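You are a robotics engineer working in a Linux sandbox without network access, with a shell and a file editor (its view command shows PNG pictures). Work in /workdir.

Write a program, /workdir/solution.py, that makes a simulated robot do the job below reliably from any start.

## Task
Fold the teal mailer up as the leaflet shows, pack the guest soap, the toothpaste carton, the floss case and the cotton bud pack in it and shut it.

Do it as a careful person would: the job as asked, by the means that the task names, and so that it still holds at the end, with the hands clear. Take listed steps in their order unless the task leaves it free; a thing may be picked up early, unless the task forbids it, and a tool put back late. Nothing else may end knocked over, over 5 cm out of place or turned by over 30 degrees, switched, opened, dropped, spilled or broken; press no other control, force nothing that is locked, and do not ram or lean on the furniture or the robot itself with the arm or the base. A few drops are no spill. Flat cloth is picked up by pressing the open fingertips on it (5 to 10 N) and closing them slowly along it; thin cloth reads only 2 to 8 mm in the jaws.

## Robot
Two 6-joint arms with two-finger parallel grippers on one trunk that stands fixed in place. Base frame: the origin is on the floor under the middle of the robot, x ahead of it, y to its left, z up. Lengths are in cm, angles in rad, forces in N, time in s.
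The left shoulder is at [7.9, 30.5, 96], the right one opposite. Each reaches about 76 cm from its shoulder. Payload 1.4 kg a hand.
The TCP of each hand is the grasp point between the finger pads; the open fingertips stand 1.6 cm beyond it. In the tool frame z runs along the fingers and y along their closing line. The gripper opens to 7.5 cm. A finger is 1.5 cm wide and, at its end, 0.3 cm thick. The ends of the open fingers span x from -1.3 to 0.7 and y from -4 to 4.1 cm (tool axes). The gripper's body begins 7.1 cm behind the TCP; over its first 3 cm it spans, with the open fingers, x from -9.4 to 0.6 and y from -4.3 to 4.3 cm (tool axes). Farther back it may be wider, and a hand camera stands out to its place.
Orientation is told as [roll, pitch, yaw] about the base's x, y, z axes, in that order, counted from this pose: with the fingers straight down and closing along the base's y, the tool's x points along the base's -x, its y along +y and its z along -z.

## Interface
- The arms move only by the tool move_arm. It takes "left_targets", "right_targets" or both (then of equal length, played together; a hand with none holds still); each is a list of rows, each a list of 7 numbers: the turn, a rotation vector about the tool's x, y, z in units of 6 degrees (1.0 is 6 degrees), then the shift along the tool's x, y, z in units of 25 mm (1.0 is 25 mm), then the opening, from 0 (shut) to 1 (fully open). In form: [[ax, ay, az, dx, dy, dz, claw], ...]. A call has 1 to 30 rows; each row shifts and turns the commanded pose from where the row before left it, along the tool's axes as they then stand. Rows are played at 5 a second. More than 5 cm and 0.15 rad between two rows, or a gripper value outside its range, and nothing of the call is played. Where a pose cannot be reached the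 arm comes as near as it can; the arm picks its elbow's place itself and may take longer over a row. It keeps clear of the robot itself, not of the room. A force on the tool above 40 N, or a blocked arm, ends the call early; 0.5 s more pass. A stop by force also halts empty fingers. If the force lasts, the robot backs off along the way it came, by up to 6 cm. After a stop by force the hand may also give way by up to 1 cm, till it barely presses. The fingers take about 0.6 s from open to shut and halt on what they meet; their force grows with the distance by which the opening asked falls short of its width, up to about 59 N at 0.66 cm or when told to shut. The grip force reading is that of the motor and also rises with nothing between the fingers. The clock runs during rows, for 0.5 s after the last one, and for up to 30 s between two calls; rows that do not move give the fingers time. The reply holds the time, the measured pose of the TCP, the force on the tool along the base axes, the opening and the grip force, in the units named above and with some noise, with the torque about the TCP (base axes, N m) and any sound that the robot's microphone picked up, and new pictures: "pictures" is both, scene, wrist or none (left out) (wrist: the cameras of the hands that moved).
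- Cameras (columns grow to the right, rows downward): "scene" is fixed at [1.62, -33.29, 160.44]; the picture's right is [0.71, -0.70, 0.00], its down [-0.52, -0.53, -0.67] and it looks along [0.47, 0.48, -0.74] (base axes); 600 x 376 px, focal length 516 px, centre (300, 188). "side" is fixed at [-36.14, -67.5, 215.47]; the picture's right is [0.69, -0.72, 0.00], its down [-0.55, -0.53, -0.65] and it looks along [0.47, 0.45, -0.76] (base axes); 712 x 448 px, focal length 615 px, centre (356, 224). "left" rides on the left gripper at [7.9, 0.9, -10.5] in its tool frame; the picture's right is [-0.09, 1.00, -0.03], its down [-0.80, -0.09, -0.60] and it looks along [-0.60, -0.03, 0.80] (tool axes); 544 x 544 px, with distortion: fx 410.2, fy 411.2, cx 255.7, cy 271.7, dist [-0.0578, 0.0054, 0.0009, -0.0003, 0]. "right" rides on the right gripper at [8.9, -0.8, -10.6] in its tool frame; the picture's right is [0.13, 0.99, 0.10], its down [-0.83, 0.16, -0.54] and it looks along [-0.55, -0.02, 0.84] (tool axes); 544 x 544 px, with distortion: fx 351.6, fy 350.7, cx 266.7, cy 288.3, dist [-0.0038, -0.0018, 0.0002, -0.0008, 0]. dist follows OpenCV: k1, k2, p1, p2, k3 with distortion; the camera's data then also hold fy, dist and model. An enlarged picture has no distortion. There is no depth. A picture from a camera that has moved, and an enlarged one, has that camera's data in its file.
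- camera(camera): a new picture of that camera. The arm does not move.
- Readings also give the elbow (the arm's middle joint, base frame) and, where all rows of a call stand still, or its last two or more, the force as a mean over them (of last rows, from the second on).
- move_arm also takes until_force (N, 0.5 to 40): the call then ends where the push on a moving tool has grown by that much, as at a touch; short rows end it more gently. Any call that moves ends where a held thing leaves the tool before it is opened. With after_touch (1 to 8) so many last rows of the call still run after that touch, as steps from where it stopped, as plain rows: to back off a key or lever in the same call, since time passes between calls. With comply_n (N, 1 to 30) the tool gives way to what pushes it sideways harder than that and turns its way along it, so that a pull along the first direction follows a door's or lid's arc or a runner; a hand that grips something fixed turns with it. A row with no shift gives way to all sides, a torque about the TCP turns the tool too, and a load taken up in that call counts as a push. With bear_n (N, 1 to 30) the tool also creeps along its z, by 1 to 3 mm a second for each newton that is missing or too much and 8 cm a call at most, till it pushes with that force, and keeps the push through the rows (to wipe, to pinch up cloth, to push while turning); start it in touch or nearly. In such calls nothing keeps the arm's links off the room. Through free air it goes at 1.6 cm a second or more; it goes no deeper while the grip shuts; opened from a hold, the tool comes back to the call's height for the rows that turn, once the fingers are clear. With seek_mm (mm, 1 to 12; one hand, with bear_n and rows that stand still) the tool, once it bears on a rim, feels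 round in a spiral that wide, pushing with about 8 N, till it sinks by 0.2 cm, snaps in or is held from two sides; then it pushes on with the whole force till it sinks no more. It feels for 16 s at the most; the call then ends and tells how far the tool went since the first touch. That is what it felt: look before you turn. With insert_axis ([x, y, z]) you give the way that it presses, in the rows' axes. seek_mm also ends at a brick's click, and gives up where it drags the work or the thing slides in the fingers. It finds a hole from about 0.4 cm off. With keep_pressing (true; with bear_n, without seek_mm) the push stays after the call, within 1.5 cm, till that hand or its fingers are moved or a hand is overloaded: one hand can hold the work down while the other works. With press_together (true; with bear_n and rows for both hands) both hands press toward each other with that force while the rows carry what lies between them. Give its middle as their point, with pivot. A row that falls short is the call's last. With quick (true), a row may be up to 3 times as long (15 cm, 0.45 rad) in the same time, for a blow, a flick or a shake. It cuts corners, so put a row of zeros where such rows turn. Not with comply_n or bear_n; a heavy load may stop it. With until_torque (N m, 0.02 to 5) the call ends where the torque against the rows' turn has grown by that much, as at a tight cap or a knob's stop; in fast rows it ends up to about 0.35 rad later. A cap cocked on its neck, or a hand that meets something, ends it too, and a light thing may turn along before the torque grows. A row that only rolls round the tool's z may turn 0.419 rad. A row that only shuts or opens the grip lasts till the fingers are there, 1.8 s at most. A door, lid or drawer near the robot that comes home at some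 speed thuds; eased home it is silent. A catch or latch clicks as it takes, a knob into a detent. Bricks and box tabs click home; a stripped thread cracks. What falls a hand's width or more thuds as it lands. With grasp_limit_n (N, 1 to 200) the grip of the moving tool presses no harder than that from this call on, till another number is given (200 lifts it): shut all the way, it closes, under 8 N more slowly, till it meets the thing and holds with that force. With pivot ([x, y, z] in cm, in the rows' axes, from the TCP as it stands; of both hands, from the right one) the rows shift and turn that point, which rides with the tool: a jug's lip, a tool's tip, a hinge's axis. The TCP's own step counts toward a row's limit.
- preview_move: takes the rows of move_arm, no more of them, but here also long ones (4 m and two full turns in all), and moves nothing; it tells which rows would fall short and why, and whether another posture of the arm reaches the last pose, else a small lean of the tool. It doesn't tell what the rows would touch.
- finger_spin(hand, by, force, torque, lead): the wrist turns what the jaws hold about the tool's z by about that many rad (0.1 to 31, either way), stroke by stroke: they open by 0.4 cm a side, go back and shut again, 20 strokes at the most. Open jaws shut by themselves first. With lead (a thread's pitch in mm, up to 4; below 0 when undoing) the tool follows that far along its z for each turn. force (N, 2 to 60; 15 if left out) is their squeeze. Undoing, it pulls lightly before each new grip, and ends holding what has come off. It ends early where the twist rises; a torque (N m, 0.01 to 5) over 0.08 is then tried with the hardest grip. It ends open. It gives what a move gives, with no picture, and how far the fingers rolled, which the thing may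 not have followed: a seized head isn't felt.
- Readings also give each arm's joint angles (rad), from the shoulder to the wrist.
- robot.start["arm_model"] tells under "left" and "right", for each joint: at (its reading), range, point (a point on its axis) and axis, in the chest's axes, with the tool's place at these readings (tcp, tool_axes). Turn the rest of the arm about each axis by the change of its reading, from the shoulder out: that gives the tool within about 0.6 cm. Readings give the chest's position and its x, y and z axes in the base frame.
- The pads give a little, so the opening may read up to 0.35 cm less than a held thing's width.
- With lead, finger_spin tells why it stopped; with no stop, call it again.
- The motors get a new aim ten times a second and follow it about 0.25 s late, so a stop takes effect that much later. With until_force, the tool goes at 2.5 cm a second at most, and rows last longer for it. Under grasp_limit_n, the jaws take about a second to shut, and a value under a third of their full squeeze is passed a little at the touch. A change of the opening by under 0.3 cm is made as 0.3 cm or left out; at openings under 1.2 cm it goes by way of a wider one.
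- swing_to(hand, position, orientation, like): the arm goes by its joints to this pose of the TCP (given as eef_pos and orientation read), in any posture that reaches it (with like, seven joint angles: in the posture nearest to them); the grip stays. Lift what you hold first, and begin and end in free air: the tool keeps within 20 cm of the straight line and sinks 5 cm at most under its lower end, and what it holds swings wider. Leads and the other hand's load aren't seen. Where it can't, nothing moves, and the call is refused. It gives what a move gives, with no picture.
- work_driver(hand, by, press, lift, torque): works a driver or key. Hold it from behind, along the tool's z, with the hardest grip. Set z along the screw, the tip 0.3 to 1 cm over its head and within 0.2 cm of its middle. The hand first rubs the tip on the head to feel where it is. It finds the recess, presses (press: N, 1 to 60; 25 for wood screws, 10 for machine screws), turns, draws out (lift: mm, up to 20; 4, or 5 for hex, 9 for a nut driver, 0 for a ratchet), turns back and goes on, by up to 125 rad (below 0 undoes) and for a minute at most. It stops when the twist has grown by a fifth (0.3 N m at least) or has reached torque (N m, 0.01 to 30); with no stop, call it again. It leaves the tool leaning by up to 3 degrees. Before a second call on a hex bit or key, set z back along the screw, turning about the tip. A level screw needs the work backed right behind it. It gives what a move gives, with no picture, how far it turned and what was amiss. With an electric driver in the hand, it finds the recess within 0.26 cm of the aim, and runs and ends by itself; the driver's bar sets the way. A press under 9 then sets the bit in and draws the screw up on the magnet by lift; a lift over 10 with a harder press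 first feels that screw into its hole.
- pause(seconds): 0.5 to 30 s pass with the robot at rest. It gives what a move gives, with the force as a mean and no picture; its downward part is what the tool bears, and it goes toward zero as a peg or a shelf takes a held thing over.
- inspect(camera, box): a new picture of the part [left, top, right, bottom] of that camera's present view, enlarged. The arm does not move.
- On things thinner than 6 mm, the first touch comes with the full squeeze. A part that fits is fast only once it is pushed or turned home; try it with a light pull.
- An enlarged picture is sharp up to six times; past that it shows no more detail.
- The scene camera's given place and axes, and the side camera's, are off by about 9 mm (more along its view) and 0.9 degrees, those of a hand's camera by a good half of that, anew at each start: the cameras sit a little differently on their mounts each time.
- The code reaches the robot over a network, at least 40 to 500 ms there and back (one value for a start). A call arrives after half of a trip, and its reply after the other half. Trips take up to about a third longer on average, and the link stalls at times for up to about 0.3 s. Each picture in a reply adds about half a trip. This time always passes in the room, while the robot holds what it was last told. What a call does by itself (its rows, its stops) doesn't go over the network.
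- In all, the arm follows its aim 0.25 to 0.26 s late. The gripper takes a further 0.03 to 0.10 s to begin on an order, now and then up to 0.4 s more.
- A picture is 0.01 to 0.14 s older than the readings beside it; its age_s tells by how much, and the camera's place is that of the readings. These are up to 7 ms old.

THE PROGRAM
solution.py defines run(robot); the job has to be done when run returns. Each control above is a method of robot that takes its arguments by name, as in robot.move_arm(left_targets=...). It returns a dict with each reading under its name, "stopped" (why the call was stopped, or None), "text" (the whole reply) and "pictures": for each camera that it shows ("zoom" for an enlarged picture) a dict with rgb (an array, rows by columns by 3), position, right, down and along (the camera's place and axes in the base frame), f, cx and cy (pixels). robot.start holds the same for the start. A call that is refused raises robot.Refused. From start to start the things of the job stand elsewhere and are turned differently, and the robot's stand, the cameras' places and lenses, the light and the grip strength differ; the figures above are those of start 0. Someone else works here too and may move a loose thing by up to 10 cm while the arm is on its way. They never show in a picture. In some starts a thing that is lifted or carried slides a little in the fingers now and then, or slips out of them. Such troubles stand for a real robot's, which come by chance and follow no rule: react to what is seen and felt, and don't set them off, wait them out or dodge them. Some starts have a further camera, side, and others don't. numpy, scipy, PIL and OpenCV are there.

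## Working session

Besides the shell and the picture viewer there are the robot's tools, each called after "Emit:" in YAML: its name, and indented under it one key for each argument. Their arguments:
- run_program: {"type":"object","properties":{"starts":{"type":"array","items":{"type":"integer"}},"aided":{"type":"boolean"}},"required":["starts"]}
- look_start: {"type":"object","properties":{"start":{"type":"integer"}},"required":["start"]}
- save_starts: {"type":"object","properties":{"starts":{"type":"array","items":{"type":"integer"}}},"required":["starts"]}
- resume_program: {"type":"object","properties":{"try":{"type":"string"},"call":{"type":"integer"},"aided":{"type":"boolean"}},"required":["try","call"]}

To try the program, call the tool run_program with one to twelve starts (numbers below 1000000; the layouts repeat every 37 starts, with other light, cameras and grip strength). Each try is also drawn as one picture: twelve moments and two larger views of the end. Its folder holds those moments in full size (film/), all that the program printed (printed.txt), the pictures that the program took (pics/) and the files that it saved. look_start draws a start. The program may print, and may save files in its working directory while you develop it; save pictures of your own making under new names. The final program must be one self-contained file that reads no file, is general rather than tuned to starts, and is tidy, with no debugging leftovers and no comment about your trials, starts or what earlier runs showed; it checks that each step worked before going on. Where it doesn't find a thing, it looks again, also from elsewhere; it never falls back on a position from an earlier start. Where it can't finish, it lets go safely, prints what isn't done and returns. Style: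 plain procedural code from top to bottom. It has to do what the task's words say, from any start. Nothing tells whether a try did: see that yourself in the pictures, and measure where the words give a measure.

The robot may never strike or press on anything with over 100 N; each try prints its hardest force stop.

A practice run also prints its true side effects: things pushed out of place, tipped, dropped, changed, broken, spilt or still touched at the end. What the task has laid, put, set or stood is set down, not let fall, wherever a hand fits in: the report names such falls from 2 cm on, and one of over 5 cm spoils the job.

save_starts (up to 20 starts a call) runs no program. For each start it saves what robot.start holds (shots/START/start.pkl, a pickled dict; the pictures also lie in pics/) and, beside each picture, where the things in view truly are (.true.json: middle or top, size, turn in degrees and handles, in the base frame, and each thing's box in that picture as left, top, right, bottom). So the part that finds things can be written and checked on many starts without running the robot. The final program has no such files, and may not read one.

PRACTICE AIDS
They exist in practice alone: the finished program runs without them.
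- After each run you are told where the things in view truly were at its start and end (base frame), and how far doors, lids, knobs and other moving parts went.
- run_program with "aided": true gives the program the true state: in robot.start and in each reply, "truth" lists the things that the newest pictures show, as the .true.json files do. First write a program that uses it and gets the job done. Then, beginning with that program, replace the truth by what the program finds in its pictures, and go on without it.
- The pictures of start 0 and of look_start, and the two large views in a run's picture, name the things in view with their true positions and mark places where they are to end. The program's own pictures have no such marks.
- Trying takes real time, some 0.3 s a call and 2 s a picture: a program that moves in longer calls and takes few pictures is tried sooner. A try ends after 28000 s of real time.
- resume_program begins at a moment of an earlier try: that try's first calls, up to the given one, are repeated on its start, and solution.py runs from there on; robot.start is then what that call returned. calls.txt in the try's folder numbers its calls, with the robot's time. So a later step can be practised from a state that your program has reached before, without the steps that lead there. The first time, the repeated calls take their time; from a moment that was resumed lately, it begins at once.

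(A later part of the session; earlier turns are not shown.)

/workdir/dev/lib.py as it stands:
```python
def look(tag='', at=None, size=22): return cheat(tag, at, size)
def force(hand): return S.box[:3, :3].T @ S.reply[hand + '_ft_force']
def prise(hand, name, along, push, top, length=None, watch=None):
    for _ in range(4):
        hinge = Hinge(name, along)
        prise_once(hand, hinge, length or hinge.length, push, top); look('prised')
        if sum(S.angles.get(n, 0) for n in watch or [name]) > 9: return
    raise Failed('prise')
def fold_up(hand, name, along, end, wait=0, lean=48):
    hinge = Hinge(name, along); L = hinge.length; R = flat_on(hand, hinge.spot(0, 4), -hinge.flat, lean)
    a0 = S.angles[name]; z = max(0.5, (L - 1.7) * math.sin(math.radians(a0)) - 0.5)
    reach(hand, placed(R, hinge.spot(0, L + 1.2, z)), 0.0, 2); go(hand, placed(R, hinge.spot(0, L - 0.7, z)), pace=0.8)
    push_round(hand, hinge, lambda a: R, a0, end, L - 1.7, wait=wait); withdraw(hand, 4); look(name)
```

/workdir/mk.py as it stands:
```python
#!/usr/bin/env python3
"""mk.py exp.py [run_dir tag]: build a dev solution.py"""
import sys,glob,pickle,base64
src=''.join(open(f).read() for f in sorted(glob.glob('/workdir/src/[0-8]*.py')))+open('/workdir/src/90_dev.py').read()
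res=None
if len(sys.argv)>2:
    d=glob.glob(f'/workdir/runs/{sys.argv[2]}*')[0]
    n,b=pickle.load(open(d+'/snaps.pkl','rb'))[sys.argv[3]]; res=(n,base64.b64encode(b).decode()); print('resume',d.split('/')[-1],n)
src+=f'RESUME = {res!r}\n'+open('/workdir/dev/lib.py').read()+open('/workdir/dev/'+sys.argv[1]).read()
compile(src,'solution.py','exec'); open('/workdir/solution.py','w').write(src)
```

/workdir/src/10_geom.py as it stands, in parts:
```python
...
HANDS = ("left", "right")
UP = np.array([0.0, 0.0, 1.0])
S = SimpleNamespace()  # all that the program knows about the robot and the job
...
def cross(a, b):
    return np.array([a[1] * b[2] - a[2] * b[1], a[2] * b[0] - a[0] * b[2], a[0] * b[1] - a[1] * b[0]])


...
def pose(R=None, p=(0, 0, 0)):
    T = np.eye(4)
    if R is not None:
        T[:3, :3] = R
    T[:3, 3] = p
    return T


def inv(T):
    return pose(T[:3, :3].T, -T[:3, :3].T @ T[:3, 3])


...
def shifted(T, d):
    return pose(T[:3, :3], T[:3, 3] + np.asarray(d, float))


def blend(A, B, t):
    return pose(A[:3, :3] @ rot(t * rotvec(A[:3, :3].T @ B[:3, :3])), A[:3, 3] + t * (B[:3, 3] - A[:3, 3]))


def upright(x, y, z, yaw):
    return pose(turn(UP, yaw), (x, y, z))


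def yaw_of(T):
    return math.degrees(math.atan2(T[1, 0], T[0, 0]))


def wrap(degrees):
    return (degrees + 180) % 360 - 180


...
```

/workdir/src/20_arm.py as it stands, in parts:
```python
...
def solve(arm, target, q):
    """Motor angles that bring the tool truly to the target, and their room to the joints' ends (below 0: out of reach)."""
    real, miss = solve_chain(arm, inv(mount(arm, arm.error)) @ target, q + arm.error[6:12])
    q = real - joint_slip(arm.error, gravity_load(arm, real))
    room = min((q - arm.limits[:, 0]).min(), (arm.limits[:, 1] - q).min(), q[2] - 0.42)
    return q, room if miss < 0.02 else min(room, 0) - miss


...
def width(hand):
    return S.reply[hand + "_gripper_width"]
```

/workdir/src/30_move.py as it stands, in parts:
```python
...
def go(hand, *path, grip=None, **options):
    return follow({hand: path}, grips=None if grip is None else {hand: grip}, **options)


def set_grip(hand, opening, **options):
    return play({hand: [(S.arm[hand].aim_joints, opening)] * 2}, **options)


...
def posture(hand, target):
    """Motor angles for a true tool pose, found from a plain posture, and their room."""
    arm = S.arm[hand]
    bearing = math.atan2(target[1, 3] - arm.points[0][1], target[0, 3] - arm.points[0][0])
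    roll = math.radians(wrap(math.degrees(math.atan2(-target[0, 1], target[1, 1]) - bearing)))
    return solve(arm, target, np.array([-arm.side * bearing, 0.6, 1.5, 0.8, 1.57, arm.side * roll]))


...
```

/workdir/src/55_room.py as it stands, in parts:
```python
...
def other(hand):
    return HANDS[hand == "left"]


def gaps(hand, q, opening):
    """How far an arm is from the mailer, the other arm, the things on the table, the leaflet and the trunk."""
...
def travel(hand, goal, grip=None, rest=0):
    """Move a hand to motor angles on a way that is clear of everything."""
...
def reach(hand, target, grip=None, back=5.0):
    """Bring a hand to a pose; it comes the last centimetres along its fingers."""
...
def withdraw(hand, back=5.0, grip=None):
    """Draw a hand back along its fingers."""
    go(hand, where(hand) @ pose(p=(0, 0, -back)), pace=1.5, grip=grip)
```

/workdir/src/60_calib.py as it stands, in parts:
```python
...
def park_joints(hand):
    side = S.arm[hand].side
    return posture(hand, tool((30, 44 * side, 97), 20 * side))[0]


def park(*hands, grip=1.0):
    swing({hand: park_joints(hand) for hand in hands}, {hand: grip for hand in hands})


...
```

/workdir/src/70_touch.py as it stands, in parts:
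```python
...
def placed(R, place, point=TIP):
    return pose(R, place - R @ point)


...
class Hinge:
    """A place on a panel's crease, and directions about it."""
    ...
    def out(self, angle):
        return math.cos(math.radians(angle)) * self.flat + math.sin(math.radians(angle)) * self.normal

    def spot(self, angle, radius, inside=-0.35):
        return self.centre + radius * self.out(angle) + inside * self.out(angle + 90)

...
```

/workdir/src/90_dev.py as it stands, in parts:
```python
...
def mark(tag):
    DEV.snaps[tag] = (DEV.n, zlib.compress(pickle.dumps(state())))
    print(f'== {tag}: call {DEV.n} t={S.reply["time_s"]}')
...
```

```bash
cd /workdir && cat >> dev/lib.py <<'EOF'
def carry(target):
    for _ in range(4):
        if abs(wrap(yaw_of(target) - yaw_of(S.box))) < 7 and np.linalg.norm((target[:3, 3] - S.box[:3, 3])[:2]) < 2.5: return
        best = None
        for hand in HANDS:
            for sign in (1, -1):
                hinge = Hinge('flap', 0); a = S.angles['flap']; z, y = -hinge.out(a), sign * hinge.out(a + 90)
                G = placed(np.c_[cross(y, z), y, z], hinge.spot(a, 2.8, 0)); rel = inv(S.box) @ G
                q, room = posture(hand, G @ pose(p=(0, 0, -5))); share = 0
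                if room < 0.1 or gaps(hand, q, 0.5)[4] < 1: continue
                for t in np.linspace(0, 1, 11):
                    q, room = solve(S.arm[hand], blend(S.box, target, t) @ rel, q)
                    if room < 0.15 or gaps(hand, q, 0)[4] < 1: break
                    share = t
                print('   option', hand, sign, share)
                if best is None or share > best[0]: best = share, hand, rel
        share, hand, rel = best
        park(other(hand)); reach(hand, S.box @ rel, 0.5); set_grip(hand, 0.0, grasp_limit_n=20); print('w', width(hand))
        way = [blend(S.box, target, t) for t in np.linspace(0, share, 9)]
        go(hand, *[shifted(T @ rel, 0.6 * UP) for T in way], way[-1] @ rel, pace=1.2, rest=2); S.box = way[-1]
        set_grip(hand, 0.5, grasp_limit_n=200); withdraw(hand); look('carried')
EOF
cat > dev/x15.py <<'EOF'
def main(robot):
    look('start'); 
    travel('left', park_joints('left')); travel('right', park_joints('right'))
    carry(upright(42, 0, S.box[2, 3], -90))
    travel('left', park_joints('left')); travel('right', park_joints('right'))
    look('end'); mark('C')
EOF
./mk.py x15.py 027 back
```

```text
resume 027_start12 193
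```

Emit:
resume_program:
  try: "027_start12"
  call: 193
  aided: true

```text
start 12: the program ran to its end; ended at 367 s after 22 calls; force stops 0; side effects: none; picture: runs/028_start12/film.png
truly, at the start (base frame, cm): teal mailer middle [43.4, -0.2, 73.6], turned -156.0 degrees; guest soap middle [31.8, -34.0, 74.5], turned 145.0 degrees; teal mailer inside top [43.6, -0.6, 73.8], turned -156.0 degrees; toothpaste carton middle [44.9, 27.2, 74.5], turned 177.0 degrees; floss case middle [40.2, -30.4, 74.3], turned -172.0 degrees; cotton bud pack middle [28.5, 38.1, 74.4], turned 172.0 degrees; teal mailer right front ear middle [28.3, 2.8, 73.6], turned to -0.0 degrees (shut 90.0, open 0.0); teal mailer front wall middle [39.8, 8.0, 73.6], turned to 0.0 degrees (shut 90.0, open 0.0); teal mailer right back ear middle [35.4, -13.3, 73.6], turned to 0.0 degrees (shut 90.0, open 0.0); teal mailer right wall top middle [28.0, -6.9, 73.6], turned to 0.0 degrees (shut 90.0, open 0.0); teal mailer right outer wall middle [31.1, -5.6, 73.6], turned to -0.0 degrees (shut 90.0, open 0.0); teal mailer right inner wall middle [25.0, -8.3, 73.6], turned to 0.0 degrees (shut 90.0, open 0.0); teal mailer right lid wing middle [40.1, -21.1, 73.6], turned to 0.0 degrees (shut 90.0, open 0.0); teal mailer back wall middle [47.0, -8.4, 73.6], turned to -0.0 degrees (shut 90.0, open 0.0); teal mailer left front ear middle [51.4, 13.0, 73.6], turned to -0.0 degrees (shut 90.0, open 0.0); teal mailer lid middle [50.5, -16.4, 73.6], turned to -0.0 degrees (shut 90.0, open 0.0)
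truly, at the end (base frame, cm): teal mailer middle [41.4, 0.2, 73.6], turned -90.0 degrees; guest soap middle [31.8, -34.0, 74.5], turned 145.0 degrees; teal mailer inside top [41.8, 0.2, 73.8], turned -90.0 degrees; toothpaste carton middle [44.9, 27.2, 74.5], turned 177.0 degrees; floss case middle [40.2, -30.4, 74.3], turned -172.0 degrees; cotton bud pack middle [28.5, 38.1, 74.4], turned 172.0 degrees; teal mailer left inner wall middle [41.5, 20.3, 73.6], turned to -0.0 degrees (shut 90.0, open 0.0); teal mailer right inner wall middle [41.3, -19.9, 73.7], turned to -0.0 degrees (shut 90.0, open 0.0); teal mailer left wall top middle [41.5, 17.0, 73.6], turned to -0.0 degrees (shut 90.0, open 0.0); teal mailer right wall top middle [41.3, -16.6, 73.6], turned to 0.0 degrees (shut 90.0, open 0.0); teal mailer left front ear middle [32.8, 12.9, 74.6], turned to 0.0 degrees (shut 90.0, open 0.0); teal mailer right front ear middle [32.7, -12.3, 74.6], turned to 0.0 degrees (shut 90.0, open 0.0); teal mailer left lid wing middle [50.2, 11.6, 85.2], turned to 0.1 degrees (shut 90.0, open 0.0); teal mailer right lid wing middle [50.0, -11.3, 85.2], turned to 0.1 degrees (shut 90.0, open 0.0); teal mailer left outer wall middle [41.5, 13.6, 73.6], turned to 0.0 degrees (shut 90.0, open 0.0); teal mailer right outer wall middle [41.4, -13.2, 73.6], turned to 0.1 degrees (shut 90.0, open 0.0)
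truly, parts that move: teal mailer right front ear turns from 90 (shut) to 0 (open) degrees: -0 at the start, -0 to -0 on the way, 0 at the end; teal mailer front wall turns from 90 (shut) to 0 (open) degrees: 0 at the start, 0 to 42.7 on the way, 18.7 at the end; teal mailer right back ear turns from 90 (shut) to 0 (open) degrees: 0 at the start, -2.7 to 0.1 on the way, -1.3 at the end; teal mailer right wall top turns from 90 (shut) to 0 (open) degrees: 0 at the start, 0 to 0 on the way, 0 at the end; teal mailer right outer wall turns from 90 (shut) to 0 (open) degrees: -0 at the start, -0 to 0.2 on the way, 0.1 at the end; teal mailer right inner wall turns from 90 (shut) to 0 (open) degrees: 0 at the start, 0 to 0 on the way, -0 at the end; teal mailer right lid wing turns from 90 (shut) to 0 (open) degrees: 0 at the start, 0 to 0.1 on the way, 0.1 at the end; teal mailer back wall turns from 90 (shut) to 0 (open) degrees: -0 at the start, -0 to 135.8 on the way, 76.2 at the end
[194] start ([40.5, 6.6, 73.6], -175.0, 0) {'front': 18.9, 'flap': 42.8, 'back': 78.5}
   option left 1 0.8
w 0.24
[204] carried ([40.8, 1.3, 73.6], -107.0, 0) {'flap': 45.4, 'back': 76.6, 'front': 18.7}
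   option left 1 0.30000000000000004
   option left -1 1.0
   option right 1 1.0
w 0.24
[212] carried ([41.4, 0.2, 73.6], -90.0, 0) {'flap': 44.0, 'back': 76.2, 'front': 18.7}
[215] end ([41.4, 0.2, 73.6], -90.0, 0) {}
== C: call 215 t=366.4
```

```bash
cd /workdir && ls -la . src dev && wc -l src/*.py dev/*.py && cat mk.py
```

```text
.:
total 104528
drwxr-xr-x  8 agent agent     4096 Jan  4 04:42 .
drwxr-xr-x 22 root  root      4096 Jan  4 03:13 ..
-rw-r--r--  1 agent agent 97131676 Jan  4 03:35 cal.pkl
drwxr-xr-x  2 agent agent     4096 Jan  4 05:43 dev
-rw-r--r--  1 agent agent  1730565 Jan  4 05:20 m.png
-rw-r--r--  1 agent agent  1184069 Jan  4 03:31 m2.png
-rwxr-xr-x  1 agent agent      627 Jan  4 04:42 mk.py
-rwxr-xr-x  1 agent agent       55 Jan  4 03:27 mk.sh
-rw-r--r--  1 agent agent      726 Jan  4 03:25 mont.py
-rw-r--r--  1 agent agent  6852728 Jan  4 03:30 mosaic.npy
drwxr-xr-x  2 agent agent     4096 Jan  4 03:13 pics
drwxr-xr-x 31 agent agent     4096 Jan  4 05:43 runs
drwxr-xr-x 22 agent agent     4096 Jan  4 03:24 shots
-rw-r--r--  1 agent agent    78208 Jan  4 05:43 solution.py
drwxr-xr-x  2 agent agent     4096 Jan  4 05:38 src
drwxr-xr-x  3 agent agent     4096 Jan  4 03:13 start0

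dev:
total 3368
drwxr-xr-x 2 agent agent    4096 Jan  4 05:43 .
drwxr-xr-x 8 agent agent    4096 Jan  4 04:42 ..
-rw-r--r-- 1 agent agent     448 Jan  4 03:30 a1.py
-rw-r--r-- 1 agent agent    2538 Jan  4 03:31 a2.py
-rw-r--r-- 1 agent agent    1139 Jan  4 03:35 a3.py
-rw-r--r-- 1 agent agent    1991 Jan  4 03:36 a4.py
-rw-r--r-- 1 agent agent    1799 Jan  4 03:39 a5.py
-rw-r--r-- 1 agent agent     796 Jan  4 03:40 a6.py
-rw-r--r-- 1 agent agent    1798 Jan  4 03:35 an.py
-rw-r--r-- 1 agent agent    4919 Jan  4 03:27 base.py
-rw-r--r-- 1 agent agent 3270977 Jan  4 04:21 coll.pkl
-rw-r--r-- 1 agent agent    1178 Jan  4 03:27 e1.py
-rw-r--r-- 1 agent agent     815 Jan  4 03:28 e2.py
-rw-r--r-- 1 agent agent     671 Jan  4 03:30 e3.py
-rw-r--r-- 1 agent agent    1399 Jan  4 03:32 e4.py
-rw-r--r-- 1 agent agent    1079 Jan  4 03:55 k1.py
-rw-r--r-- 1 agent agent    1203 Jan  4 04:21 k2.py
-rw-r--r-- 1 agent agent    2339 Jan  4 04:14 k3.py
-rw-r--r-- 1 agent agent    2355 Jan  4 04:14 k3b.py
-rw-r--r-- 1 agent agent    2833 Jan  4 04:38 k4.py
-rw-r--r-- 1 agent agent     542 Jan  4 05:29 k5.py
-rw-r--r-- 1 agent agent    2282 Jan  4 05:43 lib.py
-rw-r--r-- 1 agent agent    1613 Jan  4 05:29 off.py
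-rw-r--r-- 1 agent agent     847 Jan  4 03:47 pics.py
-rw-r--r-- 1 agent agent     858 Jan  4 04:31 tops.py
-rw-r--r-- 1 agent agent     920 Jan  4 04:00 trace.py
-rw-r--r-- 1 agent agent    7997 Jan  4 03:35 vis.py
-rw-r--r-- 1 agent agent    1088 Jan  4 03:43 x1.py
-rw-r--r-- 1 agent agent    1508 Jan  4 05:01 x10.py
-rw-r--r-- 1 agent agent    1854 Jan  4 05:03 x11.py
-rw-r--r-- 1 agent agent    1522 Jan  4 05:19 x12.py
-rw-r--r-- 1 agent agent    1079 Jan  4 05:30 x13.py
-rw-r--r-- 1 agent agent    1092 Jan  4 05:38 x14.py
-rw-r--r-- 1 agent agent     266 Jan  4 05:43 x15.py
-rw-r--r-- 1 agent agent    1114 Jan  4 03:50 x2.py
-rw-r--r-- 1 agent agent    1515 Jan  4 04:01 x3.py
-rw-r--r-- 1 agent agent    1788 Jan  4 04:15 x4.py
-rw-r--r-- 1 agent agent    1619 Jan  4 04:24 x5.py
-rw-r--r-- 1 agent agent     587 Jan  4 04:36 x6.py
-rw-r--r-- 1 agent agent     334 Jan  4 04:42 x7.py
-rw-r--r-- 1 agent agent    1806 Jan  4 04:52 x8.py
-rw-r--r-- 1 agent agent    1348 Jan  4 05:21 x9.py

src:
total 72
drwxr-xr-x 2 agent agent  4096 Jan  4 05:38 .
drwxr-xr-x 8 agent agent  4096 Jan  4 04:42 ..
-rw-r--r-- 1 agent agent  2601 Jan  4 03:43 10_geom.py
-rw-r--r-- 1 agent agent  5042 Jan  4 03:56 20_arm.py
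-rw-r--r-- 1 agent agent  4559 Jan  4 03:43 30_move.py
-rw-r--r-- 1 agent agent  3238 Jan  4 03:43 40_see.py
-rw-r--r-- 1 agent agent  3630 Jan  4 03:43 50_model.py
-rw-r--r-- 1 agent agent  5118 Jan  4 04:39 55_room.py
-rw-r--r-- 1 agent agent 11844 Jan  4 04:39 60_calib.py
-rw-r--r-- 1 agent agent  5653 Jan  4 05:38 70_touch.py
-rw-r--r-- 1 agent agent  5188 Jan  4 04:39 90_dev.py
   107 src/10_geom.py
   115 src/20_arm.py
   102 src/30_move.py
    72 src/40_see.py
    69 src/50_model.py
   102 src/55_room.py
   238 src/60_calib.py
   130 src/70_touch.py
    81 src/90_dev.py
    11 dev/a1.py
    32 dev/a2.py
    22 dev/a3.py
    34 dev/a4.py
    35 dev/a5.py
    16 dev/a6.py
    34 dev/an.py
    87 dev/base.py
    18 dev/e1.py
    16 dev/e2.py
    14 dev/e3.py
    26 dev/e4.py
    21 dev/k1.py
    21 dev/k2.py
    35 dev/k3.py
    39 dev/k3b.py
    36 dev/k4.py
     4 dev/k5.py
    34 dev/lib.py
    33 dev/off.py
    15 dev/pics.py
    14 dev/tops.py
    12 dev/trace.py
   123 dev/vis.py
    21 dev/x1.py
    20 dev/x10.py
    28 dev/x11.py
    20 dev/x12.py
    18 dev/x13.py
    18 dev/x14.py
     6 dev/x15.py
    16 dev/x2.py
    24 dev/x3.py
    34 dev/x4.py
    21 dev/x5.py
    10 dev/x6.py
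    10 dev/x7.py
    23 dev/x8.py
    25 dev/x9.py
  2042 total
#!/usr/bin/env python3
"""mk.py exp.py [run_dir tag]: build a dev solution.py"""
import sys,glob,pickle,base64
src=''.join(open(f).read() for f in sorted(glob.glob('/workdir/src/[0-8]*.py')))+open('/workdir/src/90_dev.py').read()
res=None
if len(sys.argv)>2:
    d=glob.glob(f'/workdir/runs/{sys.argv[2]}*')[0]
    n,b=pickle.load(open(d+'/snaps.pkl','rb'))[sys.argv[3]]; res=(n,base64.b64encode(b).decode()); print('resume',d.split('/')[-1],n)
src+=f'RESUME = {res!r}\n'+open('/workdir/dev/lib.py').read()+open('/workdir/dev/'+sys.argv[1]).read()
compile(src,'solution.py','exec'); open('/workdir/solution.py','w').write(src)
```

```bash
cd /workdir && cat src/10_geom.py src/20_arm.py src/30_move.py
```

```text
import math
from types import SimpleNamespace

import cv2
import numpy as np
from scipy.ndimage import map_coordinates
from scipy.optimize import least_squares
from scipy.spatial.transform import Rotation

HANDS = ("left", "right")
UP = np.array([0.0, 0.0, 1.0])
S = SimpleNamespace()  # all that the program knows about the robot and the job


class Failed(Exception):
    """A step could not be done."""


# ---------------------------------------------------------------- geometry

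def unit(v):
    v = np.asarray(v, float)
    return v / (np.linalg.norm(v) + 1e-12)


def cross(a, b):
    return np.array([a[1] * b[2] - a[2] * b[1], a[2] * b[0] - a[0] * b[2], a[0] * b[1] - a[1] * b[0]])


def rot(v):
    """Rotation matrix of a rotation vector."""
    a = math.sqrt(v[0] * v[0] + v[1] * v[1] + v[2] * v[2])
    if a < 1e-12:
        return np.eye(3)
    x, y, z, c, s = v[0] / a, v[1] / a, v[2] / a, math.cos(a), math.sin(a)
    t = 1 - c
    return np.array([[c + x * x * t, x * y * t - z * s, x * z * t + y * s],
                     [x * y * t + z * s, c + y * y * t, y * z * t - x * s],
                     [x * z * t - y * s, y * z * t + x * s, c + z * z * t]])


def turn(axis, degrees):
    return rot(unit(axis) * math.radians(degrees))


def rotvec(R):
    v = np.array([R[2, 1] - R[1, 2], R[0, 2] - R[2, 0], R[1, 0] - R[0, 1]]) / 2
    s, c = math.sqrt(v @ v), (R[0, 0] + R[1, 1] + R[2, 2] - 1) / 2
    if c < -0.9:
        return Rotation.from_matrix(R).as_rotvec()
    return v * (math.atan2(s, c) / s) if s > 1e-9 else v


def pose(R=None, p=(0, 0, 0)):
    T = np.eye(4)
    if R is not None:
        T[:3, :3] = R
    T[:3, 3] = p
    return T


def inv(T):
    return pose(T[:3, :3].T, -T[:3, :3].T @ T[:3, 3])


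def apply(T, X):
    return np.asarray(X, float) @ T[:3, :3].T + T[:3, 3]


def nudge(x):
    """Pose of a shift x[:3] and a rotation vector x[3:]."""
    return pose(rot(x[3:6]), x[:3])


def offset(T):
    return np.concatenate([T[:3, 3], rotvec(T[:3, :3])])


def shifted(T, d):
    return pose(T[:3, :3], T[:3, 3] + np.asarray(d, float))


def blend(A, B, t):
    return pose(A[:3, :3] @ rot(t * rotvec(A[:3, :3].T @ B[:3, :3])), A[:3, 3] + t * (B[:3, 3] - A[:3, 3]))


def upright(x, y, z, yaw):
    return pose(turn(UP, yaw), (x, y, z))


def yaw_of(T):
    return math.degrees(math.atan2(T[1, 0], T[0, 0]))


def wrap(degrees):
    return (degrees + 180) % 360 - 180


def heading(degrees):
    return np.array([math.cos(math.radians(degrees)), math.sin(math.radians(degrees)), 0.0])


def orthonormal(R):
    u, _, vt = np.linalg.svd(R)
    return u @ vt


# ---------------------------------------------------------------- arm model

JOINTS = [0, 1, 3, 4, 5, 6]
TOOL_DOWN = np.diag([-1.0, 1.0, -1.0])
TIP = np.array([-0.08, 0.0, 1.6])  # middle of the shut fingers' end, tool frame
STIFFNESS = np.array([80.0, 80.0, 80.0, 10.0, 10.0, 10.0])  # of the joints, N m a radian
LINK_MASSES = (1.5, 1.0, 0.45, 0.4, 0.7)
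# Errors of an arm: its mount (6), its joints' zeros (6), their sag under load (4), its camera's seat (6).
ERROR_MEAN = np.r_[np.zeros(12), np.radians([0.04, 0.04, 0.2, 0.1]), np.zeros(6)]
ERROR_SPREAD = np.r_[1.5, 1.0, 1.0, np.radians([0.5, 0.6, 0.3, 0.7, 0.8, 0.8, 3.5, 2.0, 2.5, 0.04, 0.06, 0.15, 0.2]),
                     0.4, 0.4, 0.8, np.radians([0.4, 0.4, 0.4])]


def new_arm(start, hand):
    model = start["arm_model"][hand]
    chest = pose(orthonormal(np.array(start["chest axes"]).T), start["chest position"])
    arm = SimpleNamespace(
        at=np.array(model["at"])[JOINTS], limits=np.array(model["range"])[JOINTS],
        points=apply(chest, np.array(model["point"])[JOINTS]),
        axes=np.array([unit(chest[:3, :3] @ a) for a in np.array(model["axis"])[JOINTS]]),
        tool=chest @ pose(orthonormal(np.array(model["tool_axes"]).T), model["tcp"]),
        error=ERROR_MEAN.copy(), aim=read_pose(start, hand), grip=min(1.0, start[hand + "_gripper_width"] / 7.5),
        side=1 if hand == "left" else -1, views=[], tips=None, lens=None, seat=None)
    arm.aim_joints = np.array(start[hand + "_joint angles"])[JOINTS]
    return arm


def read_pose(reply, hand):
    return pose(Rotation.from_euler("xyz", reply[hand + "_orientation"]).as_matrix() @ TOOL_DOWN, reply[hand + "_eef_pos"])


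def chain(arm, q):
    """Tool pose, joint axes and joint places at the joint angles q."""
    R, p, axes, points = np.eye(3), np.zeros(3), [], []
    for axis, point, angle in zip(arm.axes, arm.points, q - arm.at):
        axes.append(R @ axis)
        points.append(R @ point + p)
        R = R @ rot(axis * angle)
        p = points[-1] - R @ point
    return pose(R, p) @ arm.tool, np.array(axes), np.array(points)


def gravity_load(arm, q):
    T, axes, points = chain(arm, q)
    centres = [(points[1] + points[2]) / 2, (points[2] + points[3]) / 2, points[4], points[5], apply(T, (-4.4, 0, -9))]
    load = np.zeros(4)
    for j in range(1, 5):
        lever = sum(m * (c - points[j]) for m, c in zip(LINK_MASSES[j - 1:], centres[j - 1:]))
        load[j - 1] = 0.0981 * (axes[j][1] * lever[0] - axes[j][0] * lever[1])
    return load


def mount(arm, error):
    return pose(p=arm.points[0]) @ nudge(error[:6]) @ pose(p=-arm.points[0])


def joint_slip(error, load):
    return error[6:12] + np.r_[0, error[12:16] * load, 0]


def true_pose(arm, q, error=None, load=None):
    """Where the tool really is when the motors read q."""
    error = arm.error if error is None else error
    load = gravity_load(arm, q) if load is None else load
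    return mount(arm, error) @ chain(arm, q + joint_slip(error, load))[0]


def solve_chain(arm, target, q, rounds=40):
    """Joint angles for a tool pose of the ideal arm, and what is left of the distance."""
    weight, miss = np.array([1, 1, 1, 20, 20, 20.0]), 1e9
    for _ in range(rounds):
        T, axes, points = chain(arm, q)
        e = np.concatenate([target[:3, 3] - T[:3, 3], rotvec(target[:3, :3] @ T[:3, :3].T)]) * weight
        before, miss = miss, math.sqrt(e @ e)
        if miss < 2e-3 or abs(before - miss) < 1e-4:
            break
        J = np.vstack([np.cross(axes, T[:3, 3] - points).T, axes.T]) * weight[:, None]
        step = np.linalg.solve(J.T @ J + 0.3 * np.eye(6), J.T @ e)
        q = np.clip(q + step * min(1, 0.4 / (np.abs(step).max() + 1e-9)), arm.limits[:, 0] - 0.15, arm.limits[:, 1] + 0.15)
    return q, miss


def solve(arm, target, q):
    """Motor angles that bring the tool truly to the target, and their room to the joints' ends (below 0: out of reach)."""
    real, miss = solve_chain(arm, inv(mount(arm, arm.error)) @ target, q + arm.error[6:12])
    q = real - joint_slip(arm.error, gravity_load(arm, real))
    room = min((q - arm.limits[:, 0]).min(), (arm.limits[:, 1] - q).min(), q[2] - 0.42)
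    return q, room if miss < 0.02 else min(room, 0) - miss


def bearing_on(hand, target, force, point=TIP):
    """The pose to aim at so that a point of the tool, held up at the target, pushes with a force."""
    arm = S.arm[hand]
    q = solve(arm, target, arm.aim_joints)[0]
    T, axes, points = chain(arm, q)
    return true_pose(arm, q + np.cross(axes, apply(T, point) - points) @ np.asarray(force, float) / 100 / STIFFNESS)


def motor_angles(hand):
    """The joints' readings, sharpened by the steadier reading of the tool's pose."""
    return solve_chain(S.arm[hand], read_pose(S.reply, hand), np.array(S.reply[hand + "_joint angles"])[JOINTS])[0]


def where(hand):
    return true_pose(S.arm[hand], motor_angles(hand))


def aimed(hand):
    return true_pose(S.arm[hand], S.arm[hand].aim_joints)


def width(hand):
    return S.reply[hand + "_gripper_width"]


# ---------------------------------------------------------------- motion

def call(name, **arguments):
    reply = getattr(S.robot, name)(**arguments)
    if "left_eef_pos" in reply:
        S.reply = reply
    return reply


def resync(hand):
    arm = S.arm[hand]
    arm.aim, arm.aim_joints = read_pose(S.reply, hand), motor_angles(hand)


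def play(tracks, **options):
    """Play lists of (motor angles, opening), one for each moving hand. Tells whether all rows ran."""
    count = max(len(track) for track in tracks.values())
    for first in range(0, count, 30):
        rows = {}
        for hand, track in tracks.items():
            arm, rows[hand + "_targets"] = S.arm[hand], []
            for i in range(first, min(first + 30, count)):
                q, grip = track[min(i, len(track) - 1)]
                T = chain(arm, q)[0]
                step = offset(inv(arm.aim) @ T)
                rows[hand + "_targets"].append([*map(float, step[3:] / math.radians(6)), *map(float, step[:3] / 2.5), float(grip)])
                arm.aim, arm.aim_joints, arm.grip = T, q, grip
        reply = call("move_arm", pictures="none", **rows, **options)
        if reply["stopped"] or any("reach" in key for key in reply):
            S.halt = reply["stopped"] or next(str(reply[key]) for key in reply if "reach" in key)
            for hand in tracks:
                resync(hand)
            return False
    return True


def steps_between(A, B, pace):
    d = offset(inv(A) @ B)
    return max(1, math.ceil(max(np.linalg.norm(d[:3]) / pace, np.linalg.norm(d[3:]) / min(0.11, 0.09 * pace)) - 1e-6))


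def follow(paths, pace=2.5, grips=None, rest=0, **options):
    """Move the hands through lists of true tool poses (of equal length), at pace cm a row."""
    grips = grips or {}
    tracks = {hand: [] for hand in paths}
    last = {hand: (aimed(hand), S.arm[hand].aim_joints) for hand in paths}
    for k in range(max(len(path) for path in paths.values())):
        goals = {hand: path[min(k, len(path) - 1)] for hand, path in paths.items()}
        count = max(steps_between(last[hand][0], goal, pace) for hand, goal in goals.items())
        for hand, goal in goals.items():
            begin, q = last[hand]
            for i in range(count):
                q, room = solve(S.arm[hand], blend(begin, goal, (i + 1) / count), q)
                if room < 0:
                    raise Failed(f"the {hand} hand cannot reach {np.round(goal[:3, 3], 1)}")
                tracks[hand].append((q, grips.get(hand, S.arm[hand].grip)))
            last[hand] = goal, q
    return play({hand: track + track[-1:] * rest for hand, track in tracks.items()}, **options)


def go(hand, *path, grip=None, **options):
    return follow({hand: path}, grips=None if grip is None else {hand: grip}, **options)


def set_grip(hand, opening, **options):
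    return play({hand: [(S.arm[hand].aim_joints, opening)] * 2}, **options)


def joint_track(arm, begin, end, pace=3.0):
    """Motor angles on the straight way through joint space, in steps that a row can take."""
    count = 1
    while True:
        track = [begin + (end - begin) * i / count for i in range(count + 1)]
        poses = [chain(arm, q)[0] for q in track]
        need = max(steps_between(a, b, pace) for a, b in zip(poses, poses[1:]))
        if need == 1:
            return track[1:]
        count = count * need if count == 1 else count + max(1, count // 6)


def swing(goals, grips=None, rest=0):
    """Move the hands through joint space to motor angles."""
    return play({hand: [(q, (grips or {}).get(hand, S.arm[hand].grip))
                        for q in joint_track(S.arm[hand], S.arm[hand].aim_joints, goal) + [goal] * rest]
                 for hand, goal in goals.items()})


def posture(hand, target):
    """Motor angles for a true tool pose, found from a plain posture, and their room."""
    arm = S.arm[hand]
    bearing = math.atan2(target[1, 3] - arm.points[0][1], target[0, 3] - arm.points[0][0])
    roll = math.radians(wrap(math.degrees(math.atan2(-target[0, 1], target[1, 1]) - bearing)))
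    return solve(arm, target, np.array([-arm.side * bearing, 0.6, 1.5, 0.8, 1.57, arm.side * roll]))


def tool(tip, facing, lean=0.0, toward=0.0, point=TIP):
    """Tool pose with a point of it at tip. Upright, its camera would look toward the heading facing;
    the fingers then lean by some degrees so that they point toward another heading."""
    R = turn(cross(heading(toward), UP), lean) @ turn(UP, facing) @ TOOL_DOWN
    return pose(R, np.asarray(tip, float) - R @ point)
```

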